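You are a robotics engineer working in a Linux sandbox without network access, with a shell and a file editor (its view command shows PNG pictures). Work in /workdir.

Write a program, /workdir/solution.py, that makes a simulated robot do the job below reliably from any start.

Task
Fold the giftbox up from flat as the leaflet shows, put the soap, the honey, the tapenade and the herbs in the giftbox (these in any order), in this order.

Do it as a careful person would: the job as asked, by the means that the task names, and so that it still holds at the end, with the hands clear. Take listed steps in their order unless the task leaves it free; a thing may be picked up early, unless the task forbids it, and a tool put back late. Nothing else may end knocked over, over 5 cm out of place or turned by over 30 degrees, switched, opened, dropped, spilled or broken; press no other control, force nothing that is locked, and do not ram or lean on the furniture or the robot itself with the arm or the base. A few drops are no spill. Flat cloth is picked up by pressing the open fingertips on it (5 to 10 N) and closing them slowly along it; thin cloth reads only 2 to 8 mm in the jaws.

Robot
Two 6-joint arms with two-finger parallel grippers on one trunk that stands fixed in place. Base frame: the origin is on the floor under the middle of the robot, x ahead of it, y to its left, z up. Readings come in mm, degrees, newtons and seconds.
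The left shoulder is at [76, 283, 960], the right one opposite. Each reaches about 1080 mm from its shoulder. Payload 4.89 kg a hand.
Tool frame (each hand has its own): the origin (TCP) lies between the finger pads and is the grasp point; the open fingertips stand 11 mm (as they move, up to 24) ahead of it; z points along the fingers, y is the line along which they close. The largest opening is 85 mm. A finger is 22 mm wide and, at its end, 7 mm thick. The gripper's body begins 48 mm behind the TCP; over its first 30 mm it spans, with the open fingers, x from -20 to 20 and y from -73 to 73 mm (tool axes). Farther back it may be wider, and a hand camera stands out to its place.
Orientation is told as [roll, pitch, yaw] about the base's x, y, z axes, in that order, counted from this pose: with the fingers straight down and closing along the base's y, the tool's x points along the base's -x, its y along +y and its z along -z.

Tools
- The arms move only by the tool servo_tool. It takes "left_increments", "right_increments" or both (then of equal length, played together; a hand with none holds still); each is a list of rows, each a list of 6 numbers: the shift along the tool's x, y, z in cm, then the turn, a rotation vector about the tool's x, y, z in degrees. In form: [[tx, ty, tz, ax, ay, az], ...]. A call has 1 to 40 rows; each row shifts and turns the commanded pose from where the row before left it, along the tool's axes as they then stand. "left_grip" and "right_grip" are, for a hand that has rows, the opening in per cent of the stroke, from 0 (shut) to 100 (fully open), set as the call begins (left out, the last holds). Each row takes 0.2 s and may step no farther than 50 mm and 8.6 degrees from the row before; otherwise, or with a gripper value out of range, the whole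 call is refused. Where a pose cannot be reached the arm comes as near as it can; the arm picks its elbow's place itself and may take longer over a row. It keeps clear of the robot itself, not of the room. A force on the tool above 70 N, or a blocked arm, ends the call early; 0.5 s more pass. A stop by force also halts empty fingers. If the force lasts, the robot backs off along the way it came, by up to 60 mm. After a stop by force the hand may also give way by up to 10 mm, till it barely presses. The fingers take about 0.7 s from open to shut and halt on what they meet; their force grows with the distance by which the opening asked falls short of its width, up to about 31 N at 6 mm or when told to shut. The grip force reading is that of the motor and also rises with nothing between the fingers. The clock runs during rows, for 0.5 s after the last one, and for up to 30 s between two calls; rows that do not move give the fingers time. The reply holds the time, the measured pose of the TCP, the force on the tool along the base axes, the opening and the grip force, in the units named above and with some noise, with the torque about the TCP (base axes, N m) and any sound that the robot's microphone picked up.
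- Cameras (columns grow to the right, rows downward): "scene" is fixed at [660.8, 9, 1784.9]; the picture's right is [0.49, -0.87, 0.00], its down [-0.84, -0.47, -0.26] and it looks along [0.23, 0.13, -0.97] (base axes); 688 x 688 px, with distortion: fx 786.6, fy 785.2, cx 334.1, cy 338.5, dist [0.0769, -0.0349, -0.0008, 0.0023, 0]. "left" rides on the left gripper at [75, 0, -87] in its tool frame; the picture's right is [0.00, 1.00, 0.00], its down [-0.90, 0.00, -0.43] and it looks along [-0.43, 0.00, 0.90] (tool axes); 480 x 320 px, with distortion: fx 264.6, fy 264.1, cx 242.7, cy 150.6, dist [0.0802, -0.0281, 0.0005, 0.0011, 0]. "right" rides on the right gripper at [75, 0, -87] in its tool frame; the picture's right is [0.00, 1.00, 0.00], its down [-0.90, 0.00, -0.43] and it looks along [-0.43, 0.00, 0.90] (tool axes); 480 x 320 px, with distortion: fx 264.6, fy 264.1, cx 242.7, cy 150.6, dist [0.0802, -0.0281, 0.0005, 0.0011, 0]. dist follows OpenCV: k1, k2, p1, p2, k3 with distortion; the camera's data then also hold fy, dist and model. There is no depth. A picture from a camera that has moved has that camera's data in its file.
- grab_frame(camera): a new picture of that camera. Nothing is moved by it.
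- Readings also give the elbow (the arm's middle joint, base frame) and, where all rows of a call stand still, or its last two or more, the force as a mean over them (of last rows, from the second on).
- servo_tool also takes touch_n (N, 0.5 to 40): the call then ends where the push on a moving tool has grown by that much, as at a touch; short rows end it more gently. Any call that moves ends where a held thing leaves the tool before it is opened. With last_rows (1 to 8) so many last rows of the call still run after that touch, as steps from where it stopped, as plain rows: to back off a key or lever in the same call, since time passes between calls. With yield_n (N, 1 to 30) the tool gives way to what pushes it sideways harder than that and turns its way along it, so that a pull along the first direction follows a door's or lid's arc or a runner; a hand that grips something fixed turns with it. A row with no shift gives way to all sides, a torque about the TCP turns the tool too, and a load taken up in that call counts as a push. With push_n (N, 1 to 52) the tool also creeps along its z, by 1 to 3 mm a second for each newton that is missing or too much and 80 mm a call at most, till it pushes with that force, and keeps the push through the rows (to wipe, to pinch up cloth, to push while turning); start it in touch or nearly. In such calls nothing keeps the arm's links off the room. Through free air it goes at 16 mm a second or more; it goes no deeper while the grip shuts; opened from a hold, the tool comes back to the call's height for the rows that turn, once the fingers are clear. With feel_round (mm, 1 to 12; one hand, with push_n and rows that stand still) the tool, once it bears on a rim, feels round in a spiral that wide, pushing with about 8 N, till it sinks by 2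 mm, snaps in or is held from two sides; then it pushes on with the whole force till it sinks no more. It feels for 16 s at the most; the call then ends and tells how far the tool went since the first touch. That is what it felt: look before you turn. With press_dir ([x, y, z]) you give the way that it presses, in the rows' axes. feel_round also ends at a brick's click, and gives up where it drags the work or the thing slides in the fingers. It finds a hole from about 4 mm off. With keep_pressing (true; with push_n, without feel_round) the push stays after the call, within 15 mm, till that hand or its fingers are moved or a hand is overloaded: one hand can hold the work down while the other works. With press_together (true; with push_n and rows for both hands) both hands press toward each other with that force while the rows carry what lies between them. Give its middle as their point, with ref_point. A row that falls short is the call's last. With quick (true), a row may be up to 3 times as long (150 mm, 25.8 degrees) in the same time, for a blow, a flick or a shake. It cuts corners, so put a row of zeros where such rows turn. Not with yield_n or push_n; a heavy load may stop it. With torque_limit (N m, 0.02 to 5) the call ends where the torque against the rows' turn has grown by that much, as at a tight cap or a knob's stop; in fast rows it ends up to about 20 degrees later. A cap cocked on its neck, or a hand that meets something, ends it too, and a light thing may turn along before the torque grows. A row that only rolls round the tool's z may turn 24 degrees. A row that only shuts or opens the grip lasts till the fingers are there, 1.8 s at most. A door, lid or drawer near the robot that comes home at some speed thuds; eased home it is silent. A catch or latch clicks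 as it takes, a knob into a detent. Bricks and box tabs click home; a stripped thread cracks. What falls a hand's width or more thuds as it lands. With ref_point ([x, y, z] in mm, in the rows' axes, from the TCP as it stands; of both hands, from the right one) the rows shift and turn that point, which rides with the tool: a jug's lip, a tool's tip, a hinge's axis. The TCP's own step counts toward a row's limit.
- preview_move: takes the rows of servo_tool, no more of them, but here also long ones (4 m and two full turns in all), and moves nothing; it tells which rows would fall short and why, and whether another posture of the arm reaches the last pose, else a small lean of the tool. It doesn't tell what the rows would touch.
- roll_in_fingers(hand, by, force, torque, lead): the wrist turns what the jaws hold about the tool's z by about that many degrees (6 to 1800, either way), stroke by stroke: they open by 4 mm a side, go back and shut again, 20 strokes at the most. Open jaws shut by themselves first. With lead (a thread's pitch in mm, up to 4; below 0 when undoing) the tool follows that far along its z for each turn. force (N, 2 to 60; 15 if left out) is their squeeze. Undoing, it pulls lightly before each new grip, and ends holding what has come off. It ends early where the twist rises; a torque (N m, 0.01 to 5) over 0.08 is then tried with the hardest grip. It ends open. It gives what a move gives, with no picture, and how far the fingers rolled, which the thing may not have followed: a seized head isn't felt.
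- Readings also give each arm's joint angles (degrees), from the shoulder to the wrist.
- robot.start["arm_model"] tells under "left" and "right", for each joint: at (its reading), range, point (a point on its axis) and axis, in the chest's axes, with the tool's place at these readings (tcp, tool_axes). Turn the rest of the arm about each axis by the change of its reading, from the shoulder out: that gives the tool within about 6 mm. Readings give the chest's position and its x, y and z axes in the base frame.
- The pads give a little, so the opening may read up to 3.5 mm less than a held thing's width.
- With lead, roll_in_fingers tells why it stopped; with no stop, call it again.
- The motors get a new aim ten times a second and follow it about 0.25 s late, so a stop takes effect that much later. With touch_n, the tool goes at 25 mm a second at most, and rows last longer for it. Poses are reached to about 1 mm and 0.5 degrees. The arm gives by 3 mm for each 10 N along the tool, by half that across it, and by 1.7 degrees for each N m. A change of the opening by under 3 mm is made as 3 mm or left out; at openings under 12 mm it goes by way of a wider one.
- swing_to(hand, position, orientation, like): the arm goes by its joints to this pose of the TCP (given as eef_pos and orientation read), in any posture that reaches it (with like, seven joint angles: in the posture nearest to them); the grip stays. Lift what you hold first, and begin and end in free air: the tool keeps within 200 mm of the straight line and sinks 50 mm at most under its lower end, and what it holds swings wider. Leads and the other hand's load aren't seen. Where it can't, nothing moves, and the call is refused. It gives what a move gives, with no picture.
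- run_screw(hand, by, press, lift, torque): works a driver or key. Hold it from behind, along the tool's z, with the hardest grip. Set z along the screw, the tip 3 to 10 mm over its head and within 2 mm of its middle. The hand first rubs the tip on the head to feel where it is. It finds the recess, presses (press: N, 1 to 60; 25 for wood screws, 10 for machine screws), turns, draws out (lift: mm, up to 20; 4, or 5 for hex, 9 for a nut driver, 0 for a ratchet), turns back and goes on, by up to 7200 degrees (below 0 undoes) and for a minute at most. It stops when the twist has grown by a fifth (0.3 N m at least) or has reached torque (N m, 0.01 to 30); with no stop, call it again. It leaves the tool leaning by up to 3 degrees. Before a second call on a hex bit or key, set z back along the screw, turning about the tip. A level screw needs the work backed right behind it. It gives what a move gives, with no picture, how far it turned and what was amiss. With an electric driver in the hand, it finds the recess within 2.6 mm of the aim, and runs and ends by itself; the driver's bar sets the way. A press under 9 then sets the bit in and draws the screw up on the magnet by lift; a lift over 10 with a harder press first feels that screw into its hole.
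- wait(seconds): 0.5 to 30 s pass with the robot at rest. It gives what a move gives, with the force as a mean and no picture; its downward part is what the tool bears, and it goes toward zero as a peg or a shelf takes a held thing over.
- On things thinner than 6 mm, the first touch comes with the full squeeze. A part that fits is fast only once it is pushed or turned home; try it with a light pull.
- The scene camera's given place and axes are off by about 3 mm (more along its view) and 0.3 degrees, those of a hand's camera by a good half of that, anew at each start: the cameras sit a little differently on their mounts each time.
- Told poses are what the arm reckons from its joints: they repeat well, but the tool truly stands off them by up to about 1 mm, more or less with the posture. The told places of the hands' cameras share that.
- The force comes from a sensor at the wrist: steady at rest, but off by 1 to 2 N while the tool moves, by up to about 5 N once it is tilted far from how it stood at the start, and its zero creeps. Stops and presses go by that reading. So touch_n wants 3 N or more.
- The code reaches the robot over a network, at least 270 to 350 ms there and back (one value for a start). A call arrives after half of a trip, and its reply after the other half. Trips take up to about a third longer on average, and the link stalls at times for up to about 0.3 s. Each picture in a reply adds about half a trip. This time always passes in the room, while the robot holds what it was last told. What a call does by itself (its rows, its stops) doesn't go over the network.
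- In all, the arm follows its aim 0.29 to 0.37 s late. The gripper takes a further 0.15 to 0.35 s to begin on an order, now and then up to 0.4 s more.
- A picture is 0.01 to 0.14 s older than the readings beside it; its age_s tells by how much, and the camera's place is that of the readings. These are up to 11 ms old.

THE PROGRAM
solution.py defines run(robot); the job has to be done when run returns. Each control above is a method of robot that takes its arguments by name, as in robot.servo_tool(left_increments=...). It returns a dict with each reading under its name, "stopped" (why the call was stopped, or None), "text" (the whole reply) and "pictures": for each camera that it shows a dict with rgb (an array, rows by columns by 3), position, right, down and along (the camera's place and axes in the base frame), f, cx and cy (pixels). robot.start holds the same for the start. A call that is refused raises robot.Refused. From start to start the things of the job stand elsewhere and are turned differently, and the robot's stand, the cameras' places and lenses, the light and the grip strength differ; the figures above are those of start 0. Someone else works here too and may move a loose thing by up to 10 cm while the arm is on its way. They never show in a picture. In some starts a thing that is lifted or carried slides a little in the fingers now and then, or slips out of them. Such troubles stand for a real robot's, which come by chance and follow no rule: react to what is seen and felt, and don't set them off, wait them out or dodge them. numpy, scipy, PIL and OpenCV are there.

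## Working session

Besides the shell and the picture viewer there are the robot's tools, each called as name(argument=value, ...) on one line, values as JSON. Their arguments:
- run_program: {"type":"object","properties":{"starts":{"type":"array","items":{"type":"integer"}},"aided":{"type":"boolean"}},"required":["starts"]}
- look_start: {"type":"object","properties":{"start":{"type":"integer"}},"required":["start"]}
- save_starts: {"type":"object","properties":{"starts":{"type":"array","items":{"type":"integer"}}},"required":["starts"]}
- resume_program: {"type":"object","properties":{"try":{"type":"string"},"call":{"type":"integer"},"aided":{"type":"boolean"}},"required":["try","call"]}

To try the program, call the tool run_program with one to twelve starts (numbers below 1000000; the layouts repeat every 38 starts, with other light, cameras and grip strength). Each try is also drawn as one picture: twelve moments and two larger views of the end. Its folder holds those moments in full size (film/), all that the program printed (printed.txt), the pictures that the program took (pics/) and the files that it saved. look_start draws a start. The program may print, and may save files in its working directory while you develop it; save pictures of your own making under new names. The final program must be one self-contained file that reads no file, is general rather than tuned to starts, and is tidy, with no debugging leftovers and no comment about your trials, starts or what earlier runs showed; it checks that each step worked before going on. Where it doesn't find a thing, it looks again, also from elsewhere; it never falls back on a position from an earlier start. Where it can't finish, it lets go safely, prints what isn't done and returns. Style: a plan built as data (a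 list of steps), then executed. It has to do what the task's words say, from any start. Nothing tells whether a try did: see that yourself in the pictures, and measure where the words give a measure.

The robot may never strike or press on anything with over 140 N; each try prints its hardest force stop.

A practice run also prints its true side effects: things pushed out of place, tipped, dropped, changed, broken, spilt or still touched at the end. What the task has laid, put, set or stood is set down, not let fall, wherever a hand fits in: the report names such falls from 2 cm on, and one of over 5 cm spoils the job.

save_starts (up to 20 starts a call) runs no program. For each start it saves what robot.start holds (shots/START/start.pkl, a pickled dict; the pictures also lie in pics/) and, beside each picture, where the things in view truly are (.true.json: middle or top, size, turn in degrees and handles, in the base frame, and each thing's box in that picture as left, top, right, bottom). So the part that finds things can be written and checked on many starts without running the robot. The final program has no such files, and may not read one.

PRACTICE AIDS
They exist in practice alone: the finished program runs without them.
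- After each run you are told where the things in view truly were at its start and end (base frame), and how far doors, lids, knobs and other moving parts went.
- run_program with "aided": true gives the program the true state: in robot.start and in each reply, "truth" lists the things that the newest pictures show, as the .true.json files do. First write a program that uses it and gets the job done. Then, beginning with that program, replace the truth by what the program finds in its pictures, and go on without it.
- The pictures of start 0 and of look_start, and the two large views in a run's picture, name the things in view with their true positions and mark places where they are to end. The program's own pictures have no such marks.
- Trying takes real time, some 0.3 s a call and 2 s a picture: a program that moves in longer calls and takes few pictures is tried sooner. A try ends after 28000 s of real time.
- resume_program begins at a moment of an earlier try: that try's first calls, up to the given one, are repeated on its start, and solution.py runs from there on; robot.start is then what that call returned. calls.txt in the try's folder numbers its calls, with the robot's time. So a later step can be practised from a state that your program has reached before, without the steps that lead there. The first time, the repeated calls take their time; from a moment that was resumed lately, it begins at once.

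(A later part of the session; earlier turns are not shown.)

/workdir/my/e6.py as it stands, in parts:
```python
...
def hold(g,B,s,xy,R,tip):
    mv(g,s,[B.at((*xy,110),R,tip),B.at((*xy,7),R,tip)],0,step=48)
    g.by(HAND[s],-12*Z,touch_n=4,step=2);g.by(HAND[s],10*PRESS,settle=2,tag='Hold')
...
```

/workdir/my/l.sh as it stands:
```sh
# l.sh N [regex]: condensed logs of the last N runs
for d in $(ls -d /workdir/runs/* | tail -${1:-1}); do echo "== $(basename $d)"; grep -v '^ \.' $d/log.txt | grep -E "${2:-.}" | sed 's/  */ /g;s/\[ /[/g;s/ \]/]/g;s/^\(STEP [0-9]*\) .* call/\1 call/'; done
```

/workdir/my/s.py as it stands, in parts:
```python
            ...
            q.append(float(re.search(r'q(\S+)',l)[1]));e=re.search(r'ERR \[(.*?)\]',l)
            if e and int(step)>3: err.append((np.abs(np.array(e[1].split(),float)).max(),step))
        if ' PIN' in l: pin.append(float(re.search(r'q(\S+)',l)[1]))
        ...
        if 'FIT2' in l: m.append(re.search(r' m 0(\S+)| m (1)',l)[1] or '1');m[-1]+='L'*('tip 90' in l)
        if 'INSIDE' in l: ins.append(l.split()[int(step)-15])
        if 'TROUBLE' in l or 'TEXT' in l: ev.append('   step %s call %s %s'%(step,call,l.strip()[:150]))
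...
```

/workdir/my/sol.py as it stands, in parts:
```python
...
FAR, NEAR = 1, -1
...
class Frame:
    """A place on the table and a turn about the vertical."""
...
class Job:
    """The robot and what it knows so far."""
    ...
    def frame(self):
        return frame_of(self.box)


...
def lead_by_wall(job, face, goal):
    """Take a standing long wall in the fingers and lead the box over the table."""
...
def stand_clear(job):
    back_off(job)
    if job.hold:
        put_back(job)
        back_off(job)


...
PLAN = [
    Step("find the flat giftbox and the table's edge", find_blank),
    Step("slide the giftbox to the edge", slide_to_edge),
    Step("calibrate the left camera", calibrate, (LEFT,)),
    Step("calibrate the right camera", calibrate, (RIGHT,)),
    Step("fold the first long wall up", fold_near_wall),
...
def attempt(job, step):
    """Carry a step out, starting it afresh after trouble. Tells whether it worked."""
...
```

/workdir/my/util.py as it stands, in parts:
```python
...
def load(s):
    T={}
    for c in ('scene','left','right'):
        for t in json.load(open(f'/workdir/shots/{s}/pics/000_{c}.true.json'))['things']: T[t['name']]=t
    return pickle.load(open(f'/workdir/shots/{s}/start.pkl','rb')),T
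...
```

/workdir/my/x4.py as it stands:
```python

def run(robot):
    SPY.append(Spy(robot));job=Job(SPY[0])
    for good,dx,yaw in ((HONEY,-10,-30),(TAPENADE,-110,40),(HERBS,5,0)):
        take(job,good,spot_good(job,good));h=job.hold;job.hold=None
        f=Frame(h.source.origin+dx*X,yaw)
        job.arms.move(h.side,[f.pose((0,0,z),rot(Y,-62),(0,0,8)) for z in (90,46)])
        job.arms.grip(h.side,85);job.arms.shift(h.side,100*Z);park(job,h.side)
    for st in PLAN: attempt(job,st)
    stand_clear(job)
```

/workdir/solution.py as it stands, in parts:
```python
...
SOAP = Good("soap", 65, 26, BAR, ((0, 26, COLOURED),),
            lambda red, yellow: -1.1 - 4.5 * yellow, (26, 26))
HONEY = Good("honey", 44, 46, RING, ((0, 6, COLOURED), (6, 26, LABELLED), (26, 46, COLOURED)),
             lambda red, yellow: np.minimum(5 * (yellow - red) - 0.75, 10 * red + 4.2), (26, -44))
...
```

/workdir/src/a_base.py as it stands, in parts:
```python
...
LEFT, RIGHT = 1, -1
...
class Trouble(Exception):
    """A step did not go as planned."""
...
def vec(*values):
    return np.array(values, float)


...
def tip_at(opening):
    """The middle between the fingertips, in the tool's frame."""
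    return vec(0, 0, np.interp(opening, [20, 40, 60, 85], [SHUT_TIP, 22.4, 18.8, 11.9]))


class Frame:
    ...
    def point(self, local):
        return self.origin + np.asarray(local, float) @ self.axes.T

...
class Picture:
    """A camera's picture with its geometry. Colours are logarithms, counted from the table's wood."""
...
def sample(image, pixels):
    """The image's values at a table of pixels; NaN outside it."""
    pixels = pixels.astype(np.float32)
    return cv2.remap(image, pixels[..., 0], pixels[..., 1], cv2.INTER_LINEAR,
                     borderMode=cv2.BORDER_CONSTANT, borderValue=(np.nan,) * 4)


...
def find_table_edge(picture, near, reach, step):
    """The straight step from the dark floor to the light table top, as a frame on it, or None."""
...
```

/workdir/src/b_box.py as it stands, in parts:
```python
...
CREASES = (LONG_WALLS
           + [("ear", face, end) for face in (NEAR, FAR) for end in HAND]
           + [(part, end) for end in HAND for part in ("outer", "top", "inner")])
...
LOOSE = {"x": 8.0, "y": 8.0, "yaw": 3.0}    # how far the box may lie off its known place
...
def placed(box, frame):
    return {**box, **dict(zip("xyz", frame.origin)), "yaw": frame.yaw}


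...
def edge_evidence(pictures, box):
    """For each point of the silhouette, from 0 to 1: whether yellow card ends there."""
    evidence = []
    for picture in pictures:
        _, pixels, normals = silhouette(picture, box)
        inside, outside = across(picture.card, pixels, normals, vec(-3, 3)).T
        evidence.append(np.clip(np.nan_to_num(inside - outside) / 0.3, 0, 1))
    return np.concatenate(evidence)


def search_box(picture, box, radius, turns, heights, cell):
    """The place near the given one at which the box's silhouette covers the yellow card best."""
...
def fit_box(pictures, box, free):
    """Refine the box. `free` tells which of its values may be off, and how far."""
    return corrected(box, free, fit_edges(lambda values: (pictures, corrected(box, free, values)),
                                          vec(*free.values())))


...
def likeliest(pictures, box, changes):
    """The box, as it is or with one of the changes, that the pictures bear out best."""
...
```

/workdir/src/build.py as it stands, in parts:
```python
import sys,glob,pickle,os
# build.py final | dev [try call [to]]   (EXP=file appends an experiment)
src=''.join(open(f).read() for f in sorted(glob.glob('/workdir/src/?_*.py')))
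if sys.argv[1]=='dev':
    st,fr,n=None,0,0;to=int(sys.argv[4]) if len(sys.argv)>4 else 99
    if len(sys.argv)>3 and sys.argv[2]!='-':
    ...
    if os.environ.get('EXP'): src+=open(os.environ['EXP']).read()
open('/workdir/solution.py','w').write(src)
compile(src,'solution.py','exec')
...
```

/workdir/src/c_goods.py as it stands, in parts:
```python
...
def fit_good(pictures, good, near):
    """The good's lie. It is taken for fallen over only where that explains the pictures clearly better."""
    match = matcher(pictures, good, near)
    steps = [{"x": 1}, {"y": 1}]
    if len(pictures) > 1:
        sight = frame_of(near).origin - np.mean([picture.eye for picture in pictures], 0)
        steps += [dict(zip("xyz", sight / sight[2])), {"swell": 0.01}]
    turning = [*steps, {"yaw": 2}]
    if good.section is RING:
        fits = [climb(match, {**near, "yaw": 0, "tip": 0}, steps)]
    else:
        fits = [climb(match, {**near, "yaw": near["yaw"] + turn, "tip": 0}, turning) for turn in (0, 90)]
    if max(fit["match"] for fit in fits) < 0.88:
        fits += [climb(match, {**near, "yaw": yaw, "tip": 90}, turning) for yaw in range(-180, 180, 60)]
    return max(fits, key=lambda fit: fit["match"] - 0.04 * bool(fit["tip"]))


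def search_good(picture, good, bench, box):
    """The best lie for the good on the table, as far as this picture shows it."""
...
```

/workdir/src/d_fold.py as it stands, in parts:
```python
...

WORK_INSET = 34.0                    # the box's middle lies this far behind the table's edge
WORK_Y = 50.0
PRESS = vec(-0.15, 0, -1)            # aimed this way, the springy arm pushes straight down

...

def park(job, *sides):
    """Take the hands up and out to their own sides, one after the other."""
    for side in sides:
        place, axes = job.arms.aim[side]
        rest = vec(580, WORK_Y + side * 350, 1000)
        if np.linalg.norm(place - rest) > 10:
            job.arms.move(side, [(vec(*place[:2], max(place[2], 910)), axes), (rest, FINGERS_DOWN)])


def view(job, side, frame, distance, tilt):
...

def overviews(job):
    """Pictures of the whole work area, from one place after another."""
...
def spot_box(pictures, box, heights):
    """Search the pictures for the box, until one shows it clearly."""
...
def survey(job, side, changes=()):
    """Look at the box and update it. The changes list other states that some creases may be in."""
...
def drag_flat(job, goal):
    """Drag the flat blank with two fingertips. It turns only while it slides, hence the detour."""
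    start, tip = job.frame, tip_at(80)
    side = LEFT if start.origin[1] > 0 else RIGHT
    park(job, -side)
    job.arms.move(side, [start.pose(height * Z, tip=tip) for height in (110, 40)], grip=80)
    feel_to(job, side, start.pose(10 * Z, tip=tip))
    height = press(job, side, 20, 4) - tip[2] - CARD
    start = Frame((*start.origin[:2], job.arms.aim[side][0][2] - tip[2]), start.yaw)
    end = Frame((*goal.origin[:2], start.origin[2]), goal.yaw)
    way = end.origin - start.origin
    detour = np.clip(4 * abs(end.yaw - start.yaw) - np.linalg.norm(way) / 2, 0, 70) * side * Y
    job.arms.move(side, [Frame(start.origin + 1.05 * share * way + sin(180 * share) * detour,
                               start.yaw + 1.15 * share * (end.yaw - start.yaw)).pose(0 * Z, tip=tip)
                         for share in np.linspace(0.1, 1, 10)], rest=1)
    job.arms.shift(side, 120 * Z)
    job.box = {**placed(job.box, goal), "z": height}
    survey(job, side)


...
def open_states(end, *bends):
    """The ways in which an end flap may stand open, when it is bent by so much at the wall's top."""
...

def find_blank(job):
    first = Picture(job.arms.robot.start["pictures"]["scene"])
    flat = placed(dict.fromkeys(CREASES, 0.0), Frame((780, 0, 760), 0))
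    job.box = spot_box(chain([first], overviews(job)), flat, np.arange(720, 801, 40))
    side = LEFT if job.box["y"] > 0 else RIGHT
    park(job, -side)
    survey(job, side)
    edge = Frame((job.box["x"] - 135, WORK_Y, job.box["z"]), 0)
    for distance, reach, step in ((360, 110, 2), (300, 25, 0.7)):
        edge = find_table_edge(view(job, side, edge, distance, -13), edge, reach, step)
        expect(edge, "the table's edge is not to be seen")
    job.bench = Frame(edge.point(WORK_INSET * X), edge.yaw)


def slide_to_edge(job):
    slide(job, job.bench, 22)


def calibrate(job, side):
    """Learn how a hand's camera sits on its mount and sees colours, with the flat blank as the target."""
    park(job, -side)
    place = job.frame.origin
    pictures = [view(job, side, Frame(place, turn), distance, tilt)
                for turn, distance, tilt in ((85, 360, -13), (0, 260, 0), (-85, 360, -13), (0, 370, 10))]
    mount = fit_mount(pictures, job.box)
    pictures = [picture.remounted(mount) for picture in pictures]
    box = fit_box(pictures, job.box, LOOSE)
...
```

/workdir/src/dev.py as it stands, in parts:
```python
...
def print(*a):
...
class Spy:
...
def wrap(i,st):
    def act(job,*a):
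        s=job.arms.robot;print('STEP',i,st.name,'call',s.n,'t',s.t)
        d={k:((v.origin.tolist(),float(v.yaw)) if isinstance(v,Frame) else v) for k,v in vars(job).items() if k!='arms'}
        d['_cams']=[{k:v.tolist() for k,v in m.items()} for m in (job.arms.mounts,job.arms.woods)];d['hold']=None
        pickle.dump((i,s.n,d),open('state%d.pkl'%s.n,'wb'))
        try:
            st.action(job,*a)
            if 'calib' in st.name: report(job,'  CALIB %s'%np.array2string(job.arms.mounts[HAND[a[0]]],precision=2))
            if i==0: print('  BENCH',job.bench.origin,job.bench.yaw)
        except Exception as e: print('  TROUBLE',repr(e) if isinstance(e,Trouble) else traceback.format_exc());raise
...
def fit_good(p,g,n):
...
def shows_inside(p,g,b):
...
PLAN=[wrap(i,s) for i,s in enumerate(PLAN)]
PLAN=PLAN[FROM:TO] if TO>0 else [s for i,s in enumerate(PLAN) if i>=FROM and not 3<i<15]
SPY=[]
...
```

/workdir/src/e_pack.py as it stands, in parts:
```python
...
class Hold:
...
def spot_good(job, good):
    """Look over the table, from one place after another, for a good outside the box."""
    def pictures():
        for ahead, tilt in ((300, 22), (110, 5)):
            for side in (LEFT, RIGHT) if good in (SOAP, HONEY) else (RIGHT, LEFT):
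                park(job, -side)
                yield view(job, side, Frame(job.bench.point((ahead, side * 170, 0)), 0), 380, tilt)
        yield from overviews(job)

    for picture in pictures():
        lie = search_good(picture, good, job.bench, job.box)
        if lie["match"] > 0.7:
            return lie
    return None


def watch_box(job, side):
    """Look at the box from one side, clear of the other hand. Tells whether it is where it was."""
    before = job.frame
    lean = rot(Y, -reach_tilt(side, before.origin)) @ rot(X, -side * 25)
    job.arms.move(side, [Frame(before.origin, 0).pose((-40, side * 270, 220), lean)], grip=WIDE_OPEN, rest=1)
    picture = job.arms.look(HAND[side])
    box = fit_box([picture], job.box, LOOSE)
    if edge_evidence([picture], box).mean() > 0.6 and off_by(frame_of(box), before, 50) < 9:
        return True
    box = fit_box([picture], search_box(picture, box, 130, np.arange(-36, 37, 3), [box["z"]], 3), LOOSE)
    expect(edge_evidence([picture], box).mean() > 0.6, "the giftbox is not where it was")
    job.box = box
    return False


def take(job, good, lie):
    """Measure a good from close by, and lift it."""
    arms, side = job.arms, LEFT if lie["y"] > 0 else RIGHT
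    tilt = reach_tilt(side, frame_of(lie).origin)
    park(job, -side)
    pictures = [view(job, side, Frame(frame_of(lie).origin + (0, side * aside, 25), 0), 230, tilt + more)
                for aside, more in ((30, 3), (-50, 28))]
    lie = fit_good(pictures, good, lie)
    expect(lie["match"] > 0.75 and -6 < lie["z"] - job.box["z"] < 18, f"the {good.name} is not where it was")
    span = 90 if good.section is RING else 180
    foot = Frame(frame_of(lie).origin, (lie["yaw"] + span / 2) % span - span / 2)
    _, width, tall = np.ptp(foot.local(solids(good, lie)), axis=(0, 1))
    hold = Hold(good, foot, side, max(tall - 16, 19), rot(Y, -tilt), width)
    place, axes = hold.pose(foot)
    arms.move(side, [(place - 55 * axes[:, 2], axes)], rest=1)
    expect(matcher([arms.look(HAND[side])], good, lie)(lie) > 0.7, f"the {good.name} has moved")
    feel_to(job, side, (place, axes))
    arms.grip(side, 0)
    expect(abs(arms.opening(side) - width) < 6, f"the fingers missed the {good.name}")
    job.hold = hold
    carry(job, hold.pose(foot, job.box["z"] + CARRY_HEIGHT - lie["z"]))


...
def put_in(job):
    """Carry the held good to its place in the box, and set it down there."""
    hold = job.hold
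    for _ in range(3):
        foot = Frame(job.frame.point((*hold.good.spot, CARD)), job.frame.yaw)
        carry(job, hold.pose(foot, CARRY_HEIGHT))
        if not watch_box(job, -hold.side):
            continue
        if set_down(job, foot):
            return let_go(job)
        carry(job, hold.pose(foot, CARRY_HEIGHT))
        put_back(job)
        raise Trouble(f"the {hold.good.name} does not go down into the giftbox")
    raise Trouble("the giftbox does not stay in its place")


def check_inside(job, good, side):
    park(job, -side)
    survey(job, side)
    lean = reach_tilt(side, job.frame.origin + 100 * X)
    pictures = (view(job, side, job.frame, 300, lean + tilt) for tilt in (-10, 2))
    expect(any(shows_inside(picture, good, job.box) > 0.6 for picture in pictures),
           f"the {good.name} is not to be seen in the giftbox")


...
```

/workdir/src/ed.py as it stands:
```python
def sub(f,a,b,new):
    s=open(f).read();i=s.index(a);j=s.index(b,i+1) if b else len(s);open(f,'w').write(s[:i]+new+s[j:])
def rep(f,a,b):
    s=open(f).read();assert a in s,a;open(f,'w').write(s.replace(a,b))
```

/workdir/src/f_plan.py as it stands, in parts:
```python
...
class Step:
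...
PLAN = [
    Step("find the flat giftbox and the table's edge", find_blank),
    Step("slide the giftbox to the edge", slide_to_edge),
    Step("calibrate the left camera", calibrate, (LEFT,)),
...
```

```bash
cd /workdir/src && cat > /tmp/e.py <<'E'
from ed import *
f='c_goods.py'
rep(f,'for fit in fits) < 0.88:','for fit in fits) < 0.93:')
rep(f,'- 0.04 * bool','- 0.03 * bool')
f='e_pack.py'
rep(f,'job.box) > 0.6 for picture','job.box) > 0.33 for picture')
sub(f,'    for picture in pictures():','def watch_box','''    best = {"match": 0.0}
    for picture in pictures():
        best = max(best, search_good(picture, good, job.bench, job.box), key=lambda lie: lie["match"])
        if best["match"] > 0.83:
            break
    return best if best["match"] > 0.76 else None


''')
rep('../my/x4.py','for st in PLAN: attempt(job,st)','for st in PLAN: attempt(job,st) or stand_clear(job)')
E
PYTHONPATH=. python3 /tmp/e.py; python3 build.py final; cd ../my; python3 i3.py honey herbs soap tapenade
```

```text
038_start15 soap m1 0.94 tip 0 m2 0.94 tip 0 yaw 42 true 43 180 hover 0.97 [ 0.4 -0.5 -1.3] 0.6s
045_start30 honey m1 0.91 tip 90 m2 0.93 tip 90 yaw -34 true -35 90 hover 0.93 [1.4 0.7 7.6] 1.3s
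045_start30 honey m1 0.91 tip 90 m2 0.93 tip 90 yaw -36 true -35 90 hover 0.92 [0.5 1.1 9.1] 1.4s
045_start30 honey m1 0.91 tip 90 m2 0.93 tip 90 yaw -32 true -35 90 hover 1.00 [-0.5  1.  10.1] 1.4s
045_start30 honey m1 0.91 tip 90 m2 0.93 tip 90 yaw -32 true -35 90 hover 0.92 [0.5 1.1 9.1] 1.5s
045_start30 tapenade m1 0.88 tip 90 m2 0.97 tip 90 yaw 40 true 41 90 hover 0.96 [-0.6 -0.2  2.6] 1.0s
045_start30 herbs m1 0.87 tip 90 m2 0.95 tip 90 yaw 3 true 2 90 hover 0.98 [-0.1  1.   3.1] 1.1s
soap 22 min [ 0.95  0.93  0.9  -1.97 -2.89 -3.2 ] med [ 0.98  0.98  0.96 -0.48 -0.12 -1.11] max [ 0.99  0.99  0.99  2.2   1.67 -0.1 ]
honey 22 min [ 0.91  0.91  0.96 -0.86 -0.95 -1.7 ] med [ 0.94  0.96  0.97  0.24  0.4  -0.34] max [0.96 0.97 0.98 1.82 1.57 0.86]
tapenade 23 min [ 0.91  0.94  0.98 -1.11 -0.83 -1.17] med [ 0.97  0.98  0.99 -0.17 -0.06  0.27] max [0.98 0.99 0.99 0.62 1.13 1.4 ]
herbs 23 min [ 0.91  0.89  0.91 -1.69 -0.83 -0.8 ] med [0.94 0.94 0.95 0.16 0.42 0.43] max [0.97 0.96 0.97 1.13 2.25 1.86]
```

```bash
cd /workdir/src && EXP=/workdir/my/x4.py python3 build.py dev 043_start30 228
```

```text
(no output)
```

resume_program(try="043_start30", call=228, aided=true)

```text
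start 30: the program ran to its end; ended at 842 s after 150 calls; force stops 0; side effects: none; picture: runs/046_start30/film.png
truly, at the start (base frame, mm): giftbox middle [774.0, -14.0, 766.0], turned -101.0 degrees; soap middle [943.0, 158.0, 786.0], turned -76.0 degrees; giftbox inside top [778.0, -15.0, 767.0], turned -101.0 degrees; honey middle [945.0, 268.0, 796.0], turned -91.0 degrees; tapenade middle [936.0, -192.0, 796.0], turned -91.0 degrees; herbs middle [938.0, -82.0, 798.0], turned -91.0 degrees; giftbox left front ear middle [716.0, 114.0, 766.0], turned to 0.0 degrees (shut 90.0, open 0.0); giftbox right front ear middle [672.0, -112.0, 766.0], turned to 0.0 degrees (shut 90.0, open 0.0); giftbox left inner wall middle [805.0, 144.0, 766.0], turned to 0.0 degrees (shut 90.0, open 0.0); giftbox left wall top middle [800.0, 120.0, 766.0], turned to 0.0 degrees (shut 90.0, open 0.0); giftbox front wall middle [693.0, 1.0, 766.0], turned to 0.0 degrees (shut 90.0, open 0.0); giftbox right inner wall middle [743.0, -173.0, 766.0], turned to 0.0 degrees (shut 90.0, open 0.0); giftbox left outer wall middle [796.0, 96.0, 766.0], turned to 0.0 degrees (shut 90.0, open 0.0); giftbox right wall top middle [748.0, -149.0, 766.0], turned to 0.0 degrees (shut 90.0, open 0.0); giftbox right outer wall middle [753.0, -125.0, 766.0], turned to 0.0 degrees (shut 90.0, open 0.0)
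truly, at the end (base frame, mm): giftbox middle [693.0, 48.0, 766.0], turned 89.0 degrees; soap middle [720.0, 75.0, 780.0], turned -91.0 degrees; giftbox inside top [689.0, 48.0, 767.0], turned 89.0 degrees; honey middle [719.0, 0.0, 789.0], turned -91.0 degrees; tapenade middle [665.0, 4.0, 788.0], turned -90.0 degrees; herbs middle [668.0, 84.0, 786.0], turned -92.0 degrees; giftbox left wall top middle [691.0, -40.0, 810.0], turned to 89.1 degrees (shut 90.0, open 0.0); giftbox right wall top middle [695.0, 137.0, 810.0], turned to 88.5 degrees (shut 90.0, open 0.0); giftbox left outer wall middle [691.0, -43.0, 788.0], turned to 89.4 degrees (shut 90.0, open 0.0); giftbox right outer wall middle [695.0, 139.0, 788.0], turned to 89.4 degrees (shut 90.0, open 0.0); giftbox left inner wall middle [691.0, -38.0, 788.0], turned to 91.0 degrees (shut 90.0, open 0.0); giftbox right inner wall middle [695.0, 134.0, 788.0], turned to 90.6 degrees (shut 90.0, open 0.0); giftbox back wall middle [632.0, 50.0, 788.0], turned to 90.1 degrees (shut 90.0, open 0.0); giftbox front wall middle [755.0, 47.0, 788.0], turned to 89.4 degrees (shut 90.0, open 0.0)
truly, parts that move: giftbox left front ear turns from 90 (shut) to 0 (open) degrees: 0 at the start, 0 to 0 on the way, 0 at the end; giftbox right front ear turns from 90 (shut) to 0 (open) degrees: 0 at the start, 0 to 89.5 on the way, 89.5 at the end; giftbox left inner wall turns from 90 (shut) to 0 (open) degrees: 0 at the start, 0 to 91 on the way, 91 at the end; giftbox left wall top turns from 90 (shut) to 0 (open) degrees: 0 at the start, 0 to 89.1 on the way, 89.1 at the end; giftbox front wall turns from 90 (shut) to 0 (open) degrees: 0 at the start, 0 to 89.4 on the way, 89.4 at the end; giftbox right inner wall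 turns from 90 (shut) to 0 (open) degrees: 0 at the start, 0 to 90.6 on the way, 90.6 at the end; giftbox left outer wall turns from 90 (shut) to 0 (open) degrees: 0 at the start, 0 to 89.4 on the way, 89.4 at the end; giftbox right wall top turns from 90 (shut) to 0 (open) degrees: 0 at the start, 0 to 88.5 on the way, 88.5 at the end
```

```bash
cd /workdir/my; sh l.sh 1 'STEP|FIT2|TROUBLE|TEXT|INSIDE' | cut -c1-150
```

```text
== 046_start30
 FIT2 honey [945.2 268.8 773.1] yaw 0 tip 0 m 0.96 ERR [0.2 0.8 0.1] -1.0 0
 FIT2 tapenade [936.2 -192.1 772.6] yaw 0 tip 0 m 0.97 ERR [0.2 -0.1 -0.4] -1.0 0
 FIT2 herbs [937.8 -81.6 773.6] yaw 0 tip 0 m 0.95 ERR [-0.2 0.4 0.6] -1.0 0
STEP 16 call 274 t 639.8
 FIT2 soap [942.3 159.1 771.1] yaw 14 tip 0 m 0.98 ERR [-0.7 1.1 -1.9] 14.0 0
 INSIDE 1.00 0.06 0.00 0.00
STEP 17 call 298 t 684.3
 FIT2 honey [936.7 279.6 773.1] yaw -211 tip 90 m 0.93 ERR [-0.3 1.6 6.1] -32.0 90
 INSIDE 1.00 0.58 0.00 0.00
STEP 18 call 322 t 731.4
 FIT2 tapenade [817.7 -203.2 763.1] yaw -141 tip 90 m 0.97 ERR [-0.3 -0.2 1.1] 41.0 90
 INSIDE 1.00 0.47 0.40 0.01
STEP 19 call 353 t 794.0
 FIT2 herbs [930.2 -85.7 774.1] yaw -182 tip 90 m 0.95 ERR [-1.8 -0.7 4.1] 1.0 90
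 INSIDE 1.00 0.50 0.40 0.35
```

```bash
cd /workdir/src; cat > ../my/x5.py <<'E'

def run(robot):
    SPY.append(Spy(robot));job=Job(SPY[0])
    moves={7:(55,30,10),9:(10,-70,-8),11:(25,45,12),12:(20,-40,0),13:(60,-20,-15),15:(40,60,20),16:(-20,70,25)}
    for i,st in enumerate(PLAN,FROM):
        if i in moves:
            dx,dy,a=moves[i];old=dict(job.box)
            lead_by_wall(job,NEAR,Frame(job.frame.origin+(dx,dy,0),job.frame.yaw+a));job.box=old;print('MOVED',moves[i])
        if not attempt(job,st): break
    stand_clear(job)
E
grep "STEP 7" ../runs/043_start30/log.txt; n=$(grep "STEP 7" ../runs/043_start30/log.txt | awk '{print $(NF-2)}'); EXP=/workdir/my/x5.py python3 build.py dev 043_start30 $n 17
```

```text
STEP 7 fold the left ears in call 89 t 200.7
```

resume_program(try="043_start30", call=89, aided=true)

```text
start 30: the program ran to its end; ended at 1089 s after 367 calls; force stops 0; side effects: none; picture: runs/047_start30/film.png
truly, at the start (base frame, mm): giftbox middle [774.0, -14.0, 766.0], turned -101.0 degrees; soap middle [943.0, 158.0, 786.0], turned -76.0 degrees; giftbox inside top [778.0, -15.0, 767.0], turned -101.0 degrees; honey middle [945.0, 268.0, 796.0], turned -91.0 degrees; tapenade middle [936.0, -192.0, 796.0], turned -91.0 degrees; herbs middle [938.0, -82.0, 798.0], turned -91.0 degrees; giftbox left front ear middle [716.0, 114.0, 766.0], turned to 0.0 degrees (shut 90.0, open 0.0); giftbox right front ear middle [672.0, -112.0, 766.0], turned to 0.0 degrees (shut 90.0, open 0.0); giftbox left inner wall middle [805.0, 144.0, 766.0], turned to 0.0 degrees (shut 90.0, open 0.0); giftbox left wall top middle [800.0, 120.0, 766.0], turned to 0.0 degrees (shut 90.0, open 0.0); giftbox front wall middle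 [693.0, 1.0, 766.0], turned to 0.0 degrees (shut 90.0, open 0.0); giftbox right inner wall middle [743.0, -173.0, 766.0], turned to 0.0 degrees (shut 90.0, open 0.0); giftbox left outer wall middle [796.0, 96.0, 766.0], turned to 0.0 degrees (shut 90.0, open 0.0); giftbox right wall top middle [748.0, -149.0, 766.0], turned to 0.0 degrees (shut 90.0, open 0.0); giftbox right outer wall middle [753.0, -125.0, 766.0], turned to 0.0 degrees (shut 90.0, open 0.0)
truly, at the end (base frame, mm): giftbox middle [672.0, 119.0, 766.0], turned 114.0 degrees; soap middle [685.0, 152.0, 780.0], turned -65.0 degrees; giftbox inside top [669.0, 117.0, 767.0], turned 114.0 degrees; honey middle [945.0, 268.0, 796.0], turned -91.0 degrees; tapenade middle [936.0, -192.0, 796.0], turned -91.0 degrees; herbs middle [938.0, -82.0, 798.0], turned -91.0 degrees; giftbox right wall top middle [637.0, 200.0, 810.0], turned to 88.5 degrees (shut 90.0, open 0.0); giftbox right outer wall middle [636.0, 202.0, 788.0], turned to 89.4 degrees (shut 90.0, open 0.0); giftbox right inner wall middle [638.0, 197.0, 789.0], turned to 90.5 degrees (shut 90.0, open 0.0); giftbox front wall middle [728.0, 143.0, 788.0], turned to 89.4 degrees (shut 90.0, open 0.0); giftbox back wall middle [617.0, 94.0, 788.0], turned to 90.2 degrees (shut 90.0, open 0.0); giftbox left back ear middle [676.0, 24.0, 786.0], turned to 89.5 degrees (shut 90.0, open 0.0); giftbox left wall top middle [708.0, 37.0, 810.0], turned to 87.8 degrees (shut 90.0, open 0.0); giftbox left outer wall middle [709.0, 35.0, 788.0], turned to 89.4 degrees (shut 90.0, open 0.0); giftbox left inner wall middle [707.0, 40.0, 789.0], turned to 91.2 degrees (shut 90.0, open 0.0)
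truly, parts that move: giftbox left front ear turns from 90 (shut) to 0 (open) degrees: 0 at the start, -9.8 to 159.4 on the way, 89.5 at the end; giftbox right front ear turns from 90 (shut) to 0 (open) degrees: 0 at the start, -9.8 to 159 on the way, 89.5 at the end; giftbox left inner wall turns from 90 (shut) to 0 (open) degrees: 0 at the start, 0 to 92.9 on the way, 91.2 at the end; giftbox left wall top turns from 90 (shut) to 0 (open) degrees: 0 at the start, 0 to 104.1 on the way, 87.8 at the end; giftbox front wall turns from 90 (shut) to 0 (open) degrees: 0 at the start, 0 to 142.5 on the way, 89.4 at the end; giftbox right inner wall turns from 90 (shut) to 0 (open) degrees: 0 at the start, 0 to 103.3 on the way, 90.5 at the end; giftbox left outer wall turns from 90 (shut) to 0 (open) degrees: 0 at the start, 0 to 90.6 on the way, 89.4 at the end; giftbox right wall top turns from 90 (shut) to 0 (open) degrees: 0 at the start, 0 to 103.7 on the way, 88.5 at the end
```

```bash
cd /workdir/my; sh l.sh 1 'STEP|MOVED|TROUBLE|TEXT|PIN|SURVEY|WATCH|Trouble' | grep -v "^Trouble" | sed 's/ [LR][BF]E=8[0-9]//g;s/ 76[45]\.[0-9]\]/]/' | cut -c1-135
```

```text
== 047_start30
 SURVEYr q0.99 [690.7 83.2] 9.0 w-1=73 w+1=79 ERR [2.7 0.2 -0.2] -0.0 BW=75 FW=75
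MOVED (55, 30, 10)
STEP 7 call 99 t 228.9
 TROUBLE Trouble('something is in the way')
 SURVEYl q0.99 [692.3 84.] 8.7 w-1=68 w+1=81 ERR [4.3 1. -0.2] -0.3 BW=73 FW=75
STEP 7 call 110 t 251.0
 PIN q0.97 [692.3 83.6] 9.3 w-1=68 w+1=81 ERR [4.3 0.6 -0.2] 0.3
 SURVEYr q0.98 [687.3 82.4] 8.8 w-1=73 w+1=70 ERR [-0.7 0.4 -0.2] -0.2 BW=71 FW=70
STEP 8 call 129 t 296.3
 PIN q0.97 [686.9 83.2] 9.0 w-1=73 w+1=70 ERR [-1.1 1.2 -0.2] -0.0
 SURVEYl q0.99 [688.1 83.6] 8.9 w-1=72 w+1=72 ERR [1.1 0.6 -0.2] -0.1 BW=71 FW=71
 SURVEYr q0.98 [698. 13.6] 1.2 w-1=77 w+1=72 ERR [-0. 0.6 -0.2] 0.2 BW=76 FW=71
MOVED (10, -70, -8)
STEP 9 call 159 t 376.4
 SURVEYr q1.00 [632.3 -12.6] -1.1 w-1=77 w+1=71 ERR [-0.7 0.4 -0.2] -0.1 BW=76 FW=71
 SURVEYr q1.00 [633.1 49.1] -0.9 w-1=77 w+1=71 ERR [-0.9 0.1 -0.2] 0.1 BW=76 FW=71
 PIN q0.95 [632.8 48.6] -0.9 w-1=77 w+1=71 ERR [-1.2 -0.4 -0.2] 0.1
 SURVEYl q1.00 [632.7 50.] -1.0 w-1=77 w+1=70 o-1=42 ERR [-0.3 1. -0.2] -0.0 BW=75 FW=71 LOW=40
STEP 10 call 200 t 478.0
 PIN q0.96 [632.6 50.5] -1.1 w-1=77 w+1=70 o-1=42 ERR [-0.4 1.5 -0.2] -0.1
 SURVEYr q1.00 [631.8 49.5] -0.8 w-1=76 w+1=71 o+1=43 o-1=41 ERR [-1.2 0.5 -0.2] 0.2 BW=74 FW=71 LOW=40 ROW=40
 SURVEYr q1.00 [656.2 95.] 11.7 w-1=77 w+1=71 o+1=41 o-1=40 ERR [0.2 1. -0.2] -0.3 BW=76 FW=71 LOW=39 ROW=39
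MOVED (25, 45, 12)
STEP 11 call 227 t 550.0
 TROUBLE Trouble('the fingers missed the ears')
 SURVEYl q0.99 [655.5 93.9] 11.8 w-1=78 w+1=70 o+1=40 o-1=28 ERR [-0.5 0.9 -0.2] -0.2 BW=76 FW=71 LOW=28 ROW=39
STEP 11 call 246 t 585.6
 SURVEYr q1.00 [633. 49.9] -0.9 w-1=77 w+1=71 o+1=40 o-1=28 ERR [-1. 0.9 -0.2] 0.1 BW=76 FW=71 LOW=28 ROW=38
 PIN q0.99 [634.8 50.9] -0.6 w-1=93 w+1=93 o+1=40 o-1=28 ERR [-0.2 1.9 -0.2] 0.4
 SURVEYr q0.99 [632.2 50.6] -0.5 w-1=88 w+1=88 o+1=90 o-1=28 ERR [-1.8 1.6 -0.2] 0.5 BW=84 FW=91 LOW=28 RBE=90 RFE=90 RIW=96 ROW=89 RWT
 SURVEYr q1.00 [651.7 10.6] -0.8 w-1=88 w+1=88 o+1=90 o-1=28 ERR [0.7 1.6 -0.2] -0.8 BW=90 FW=84 LOW=28 RBE=90 RFE=90 RIW=95 ROW=89 RWT
MOVED (20, -40, 0)
STEP 12 call 291 t 698.0
 TROUBLE Trouble('the finger missed the end wall')
 SURVEYl q0.99 [652.2 11.6] -0.8 w-1=88 w+1=88 o+1=90 o-1=27 ERR [1.2 2.6 -0.2] -0.8 BW=90 FW=84 LOW=28 RBE=90 RFE=90 RIW=95 ROW=89 RWT
STEP 12 call 302 t 721.2
 TEXT 306 ['heard: click, click']
 SURVEYr q1.00 [712.2 -10.1] -16.0 w-1=88 w+1=88 o+1=90 o-1=29 ERR [0.2 1.9 -0.2] -0.0 BW=90 FW=87 LOW=28 RBE=90 RFE=90 RIW=90 ROW=89 R
MOVED (60, -20, -15)
STEP 13 call 317 t 759.3
 TROUBLE Trouble('the fingers missed the wall')
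 SURVEYl q0.97 [711.8 -9.] -15.9 w-1=88 w+1=88 o+1=90 o-1=28 ERR [-0.2 3. -0.2] 0.1 BW=90 FW=87 LOW=28 RBE=90 RFE=90 RIW=90 ROW=89 RWT=
STEP 13 call 331 t 790.2
 SURVEYr q1.00 [634.6 49.7] -1.3 w-1=88 w+1=88 o+1=90 o-1=28 ERR [0.6 1.7 -0.2] -0.3 BW=90 FW=87 LOW=28 RBE=90 RFE=90 RIW=90 ROW=89 RWT
 PIN q0.87 [634.8 49.5] -1.6 w-1=88 w+1=88 o+1=90 o-1=28 ERR [0.8 1.5 -0.2] -0.6
 SURVEYl q1.00 [633.9 51.1] -1.2 w-1=88 w+1=88 o+1=90 o-1=42 ERR [-0.1 2.1 -0.2] -0.2 BW=90 FW=87 LOW=42 RBE=90 RFE=90 RIW=90 ROW=89 RW
 PIN q0.88 [634.2 50.9] -1.5 w-1=88 w+1=88 o+1=90 o-1=42 ERR [0.2 1.9 -0.2] -0.5
 TEXT 374 ['heard: click, click']
 SURVEYl q0.99 [632.4 50.2] -0.9 w-1=88 w+1=88 o+1=90 o-1=90 ERR [-0.6 1.2 -0.2] 0.1 BW=90 FW=89 LBE=90 LFE=90 LIW=91 LOW=89 LWT=88 RBE
STEP 14 call 381 t 913.9
 SURVEYr q0.99 [671.4 109.6] 18.7 w-1=88 w+1=88 o+1=90 o-1=90 ERR [-0.6 0.6 -0.2] -0.3 BW=90 FW=89 LBE=90 LFE=90 LIW=91 LOW=89 LWT=88 R
MOVED (40, 60, 20)
STEP 15 call 392 t 946.7
 TROUBLE Trouble('the fingers missed the wall')
 SURVEYl q1.00 [670.9 110.3] 19.0 w-1=88 w+1=88 o+1=90 o-1=90 ERR [-1.1 1.3 -0.2] -0.0 BW=90 FW=89 LBE=90 LFE=90 LIW=91 LOW=89 LWT=88 R
STEP 15 call 406 t 975.9
 SURVEYr q1.00 [692.4 48.6] -1.1 w-1=88 w+1=88 o+1=90 o-1=90 ERR [-0.6 0.6 -0.2] -0.1 BW=90 FW=89 LBE=90 LFE=90 LIW=91 LOW=89 LWT=88 RB
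 SURVEYr q1.00 [671.5 119.2] 24.1 w-1=88 w+1=88 o+1=90 o-1=90 ERR [-0.5 0.2 -0.2] 0.1 BW=90 FW=89 LBE=90 LFE=90 LIW=91 LOW=89 LWT=88 RB
MOVED (-20, 70, 25)
STEP 16 call 427 t 1033.2
 WATCH q0.94 [672.4 117.8] 23.6 w-1=88 w+1=88 o+1=90 o-1=90 ERR [0.4 -1.2 -0.2] -0.4
 WATCH q0.92 [672.7 117.6] 23.5 w-1=88 w+1=88 o+1=90 o-1=90 ERR [0.7 -1.4 -0.2] -0.5
 SURVEYl q1.00 [671.4 119.8] 24.0 w-1=88 w+1=88 o+1=90 o-1=90 ERR [-0.6 0.8 -0.2] -0.0 BW=90 FW=89 LBE=90 LFE=90 LIW=91 LOW=89 LWT=88 R
```

```bash
cd /workdir/src && cat > /tmp/e.py <<'E'
from ed import *
f='d_fold.py'
sub(f,'def find_blank','def slide_to_edge','''def find_blank(job):
    first = Picture(job.arms.robot.start["pictures"]["scene"])
    flat = placed(dict.fromkeys(CREASES, 0.0), Frame(WORK_AREA, 0))
    job.box = spot_box(chain([first], overviews(job)), flat, WORK_AREA[2] + vec(-40, 0, 40))
    side = nearer_hand(job.box)
    park(job, -side)
    survey(job, side)


def find_bench(job):
    """Find the table's front edge, first roughly and then finely, with one hand's camera or the other's."""
    first = nearer_hand(job.box)
    for side, aside in ((first, 0), (-first, 100), (first, 100)):
        park(job, -side)
        edge = Frame((job.box["x"] - 135, WORK_Y, job.box["z"]), 0)
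        for distance, reach, step in ((360, 110, 2), (300, 25, 0.7)):
            if edge:
                picture = view(job, side, Frame(edge.point(side * aside * Y), edge.yaw), distance, -13)
                edge = find_table_edge(picture, edge, reach, step)
        if edge:
            job.bench = Frame(edge.point(WORK_INSET * X), edge.yaw)
            return
    raise Trouble("the table's edge is not to be seen")


''')
rep(f,'''WORK_INSET = 34.0                    # the box's middle lies this far behind the table's edge
WORK_Y = 50.0
''','''WORK_AREA = vec(780, 0, 760)         # the middle of the space that is searched for the blank
WORK_INSET = 34.0                    # while it is folded, the box's middle lies this far behind the table's edge
WORK_Y = 50.0                        # and this far to the left
''')
rep(f,'def park(job','''def nearer_hand(thing):
    return LEFT if thing["y"] > 0 else RIGHT


def park(job''')
rep(f,'''    start, tip = job.frame, tip_at(80)
    side = LEFT if start.origin[1] > 0 else RIGHT
''','''    start, side, tip = job.frame, nearer_hand(job.box), tip_at(80)
''')
f='e_pack.py'
rep(f,'LEFT if lie["y"] > 0 else RIGHT','nearer_hand(lie)')
rep(f,'f"the {good.name} is not where it was"','f"lost sight of the {good.name}"')
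rep(f,'f"the {good.name} has moved"','f"the {good.name} moved"')
rep(f,'f"the {hold.good.name} does not go down into the giftbox"','f"the {hold.good.name} did not go down into the giftbox"')
rep(f,'f"the {good.name} is not to be seen in the giftbox"','f"the {good.name} cannot be seen in the giftbox"')
f='f_plan.py'
rep(f,'LEFT if job.box["y"] > 0 else RIGHT','nearer_hand(job.box)')
rep(f,'''    Step("find the flat giftbox and the table's edge", find_blank),
''','''    Step("find the flat giftbox", find_blank),
    Step("find the table's edge", find_bench),
''')
rep('a_base.py','''    pixels = pixels.astype(np.float32)
''','''    if not pixels.size:
        return np.zeros(pixels.shape[:2])
    pixels = pixels.astype(np.float32)
''')
rep('b_box.py','''    evidence = []
''','''    evidence = [[0.0]]
''')
rep('dev.py','not 3<i<15','not 4<i<16')
rep('dev.py','if i==0: print','if i==1: print')
rep('../my/s.py','int(step)-15','int(step)-16')
rep('../my/s.py','int(step)>3','int(step)>4')
E
PYTHONPATH=. python3 /tmp/e.py; python3 build.py final; cd ../my; cat > i4.py <<'E'
import ast,collections,warnings
src=open('/workdir/solution.py').read();t=ast.parse(src)
loads=collections.Counter(n.id for n in ast.walk(t) if isinstance(n,ast.Name) and isinstance(n.ctx,ast.Load))+collections.Counter(n.attr for n in ast.walk(t) if isinstance(n,ast.Attribute) and isinstance(n.ctx,ast.Load))
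for n in ast.walk(t):
    if isinstance(n,(ast.FunctionDef,ast.ClassDef)) and not loads[n.name]: print('unused def',n.name)
    if isinstance(n,ast.alias) and not loads[n.asname or n.name]: print('unused import',n.name)
    if isinstance(n,ast.Name) and isinstance(n.ctx,ast.Store) and not loads[n.id] and n.id!='_': print('unused name',n.id,n.lineno)
    if isinstance(n,ast.FunctionDef):
        L={m.id for m in ast.walk(n) if isinstance(m,ast.Name) and isinstance(m.ctx,ast.Load)}
        for m in ast.walk(n):
            if isinstance(m,ast.Name) and isinstance(m.ctx,ast.Store) and m.id not in L and m.id!='_': print('unused local',n.name,m.id)
        for a in n.args.args:
            if a.arg not in L: print('unused arg',n.name,a.arg)
import builtins
stores={n.id for n in ast.walk(t) if isinstance(n,ast.Name) and isinstance(n.ctx,ast.Store)}|{n.name for n in ast.walk(t) if isinstance(n,(ast.FunctionDef,ast.ClassDef,ast.ExceptHandler))}|{n.arg for n in ast.walk(t) if isinstance(n,ast.arg)}|{n.asname or n.name for n in ast.walk(t) if isinstance(n,ast.alias)}
print('undefined',{n.id for n in ast.walk(t) if isinstance(n,ast.Name)}-stores-set(dir(builtins)))
print(len(src.splitlines()),'lines; longest',max(map(len,src.splitlines())))
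from g6 import *
warnings.simplefilter('error')
st,T=load(3);p=Picture(st['pictures']['left']);b=placed(dict.fromkeys(CREASES,0.),Frame((780,-2000,765),0))
print(edge_evidence([p],b).mean(),fit_box([p],b,LOOSE)['y'],likeliest([p],b,open_states(1,0))['y'],search_box(p,b,120,[0,2],[765],3)['y'])
print(search_good(p,SOAP,Frame((650,-2000,765),0),b),fit_good([p,p],HONEY,placed({'swell':0.},Frame((900,-2000,770),0)))['match'],shows_inside(p,HONEY,b),find_table_edge(p,Frame((650,-2000,765),0),110,2))
E
python3 i4.py
```

```text
unused def run
unused def __init__
unused def __init__
unused def __init__
unused def __init__
undefined set()
1268 lines; longest 117
0.0 -2000.0 -2000.0 -2120.0
{'match': 0.0} 0.0 0.0 NoneException ignored in: <_io.FileIO name='/workdir/shots/3/pics/000_scene.true.json' mode='rb' closefd=True>
Traceback (most recent call last):
  File "/workdir/my/util.py", line 5, in load
    for t in json.load(open(f'/workdir/shots/{s}/pics/000_{c}.true.json'))['things']: T[t['name']]=t
ResourceWarning: unclosed file <_io.TextIOWrapper name='/workdir/shots/3/pics/000_scene.true.json' mode='r' encoding='UTF-8'>
Exception ignored in: <_io.FileIO name='/workdir/shots/3/pics/000_left.true.json' mode='rb' closefd=True>
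Traceback (most recent call last):
  File "/workdir/my/util.py", line 5, in load
    for t in json.load(open(f'/workdir/shots/{s}/pics/000_{c}.true.json'))['things']: T[t['name']]=t
ResourceWarning: unclosed file <_io.TextIOWrapper name='/workdir/shots/3/pics/000_left.true.json' mode='r' encoding='UTF-8'>
Exception ignored in: <_io.FileIO name='/workdir/shots/3/pics/000_right.true.json' mode='rb' closefd=True>
Traceback (most recent call last):
  File "/workdir/my/util.py", line 5, in load
    for t in json.load(open(f'/workdir/shots/{s}/pics/000_{c}.true.json'))['things']: T[t['name']]=t
ResourceWarning: unclosed file <_io.TextIOWrapper name='/workdir/shots/3/pics/000_right.true.json' mode='r' encoding='UTF-8'>
Exception ignored in: <_io.FileIO name='/workdir/shots/3/start.pkl' mode='rb' closefd=True>
Traceback (most recent call last):
  File "/workdir/my/util.py", line 6, in load
    return pickle.load(open(f'/workdir/shots/{s}/start.pkl','rb')),T
ResourceWarning: unclosed file <_io.BufferedReader name='/workdir/shots/3/start.pkl'>
```

```bash
cd /workdir && python3 build.py final && wc -l solution.py && md5sum solution.py && python3 my/i4.py 2>&1 | tail -5; ls runs | tail -3
```

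```text
045_start30
046_start30
047_start30
python3.13: can't open file '/workdir/build.py': [Errno 2] No such file or directory
```

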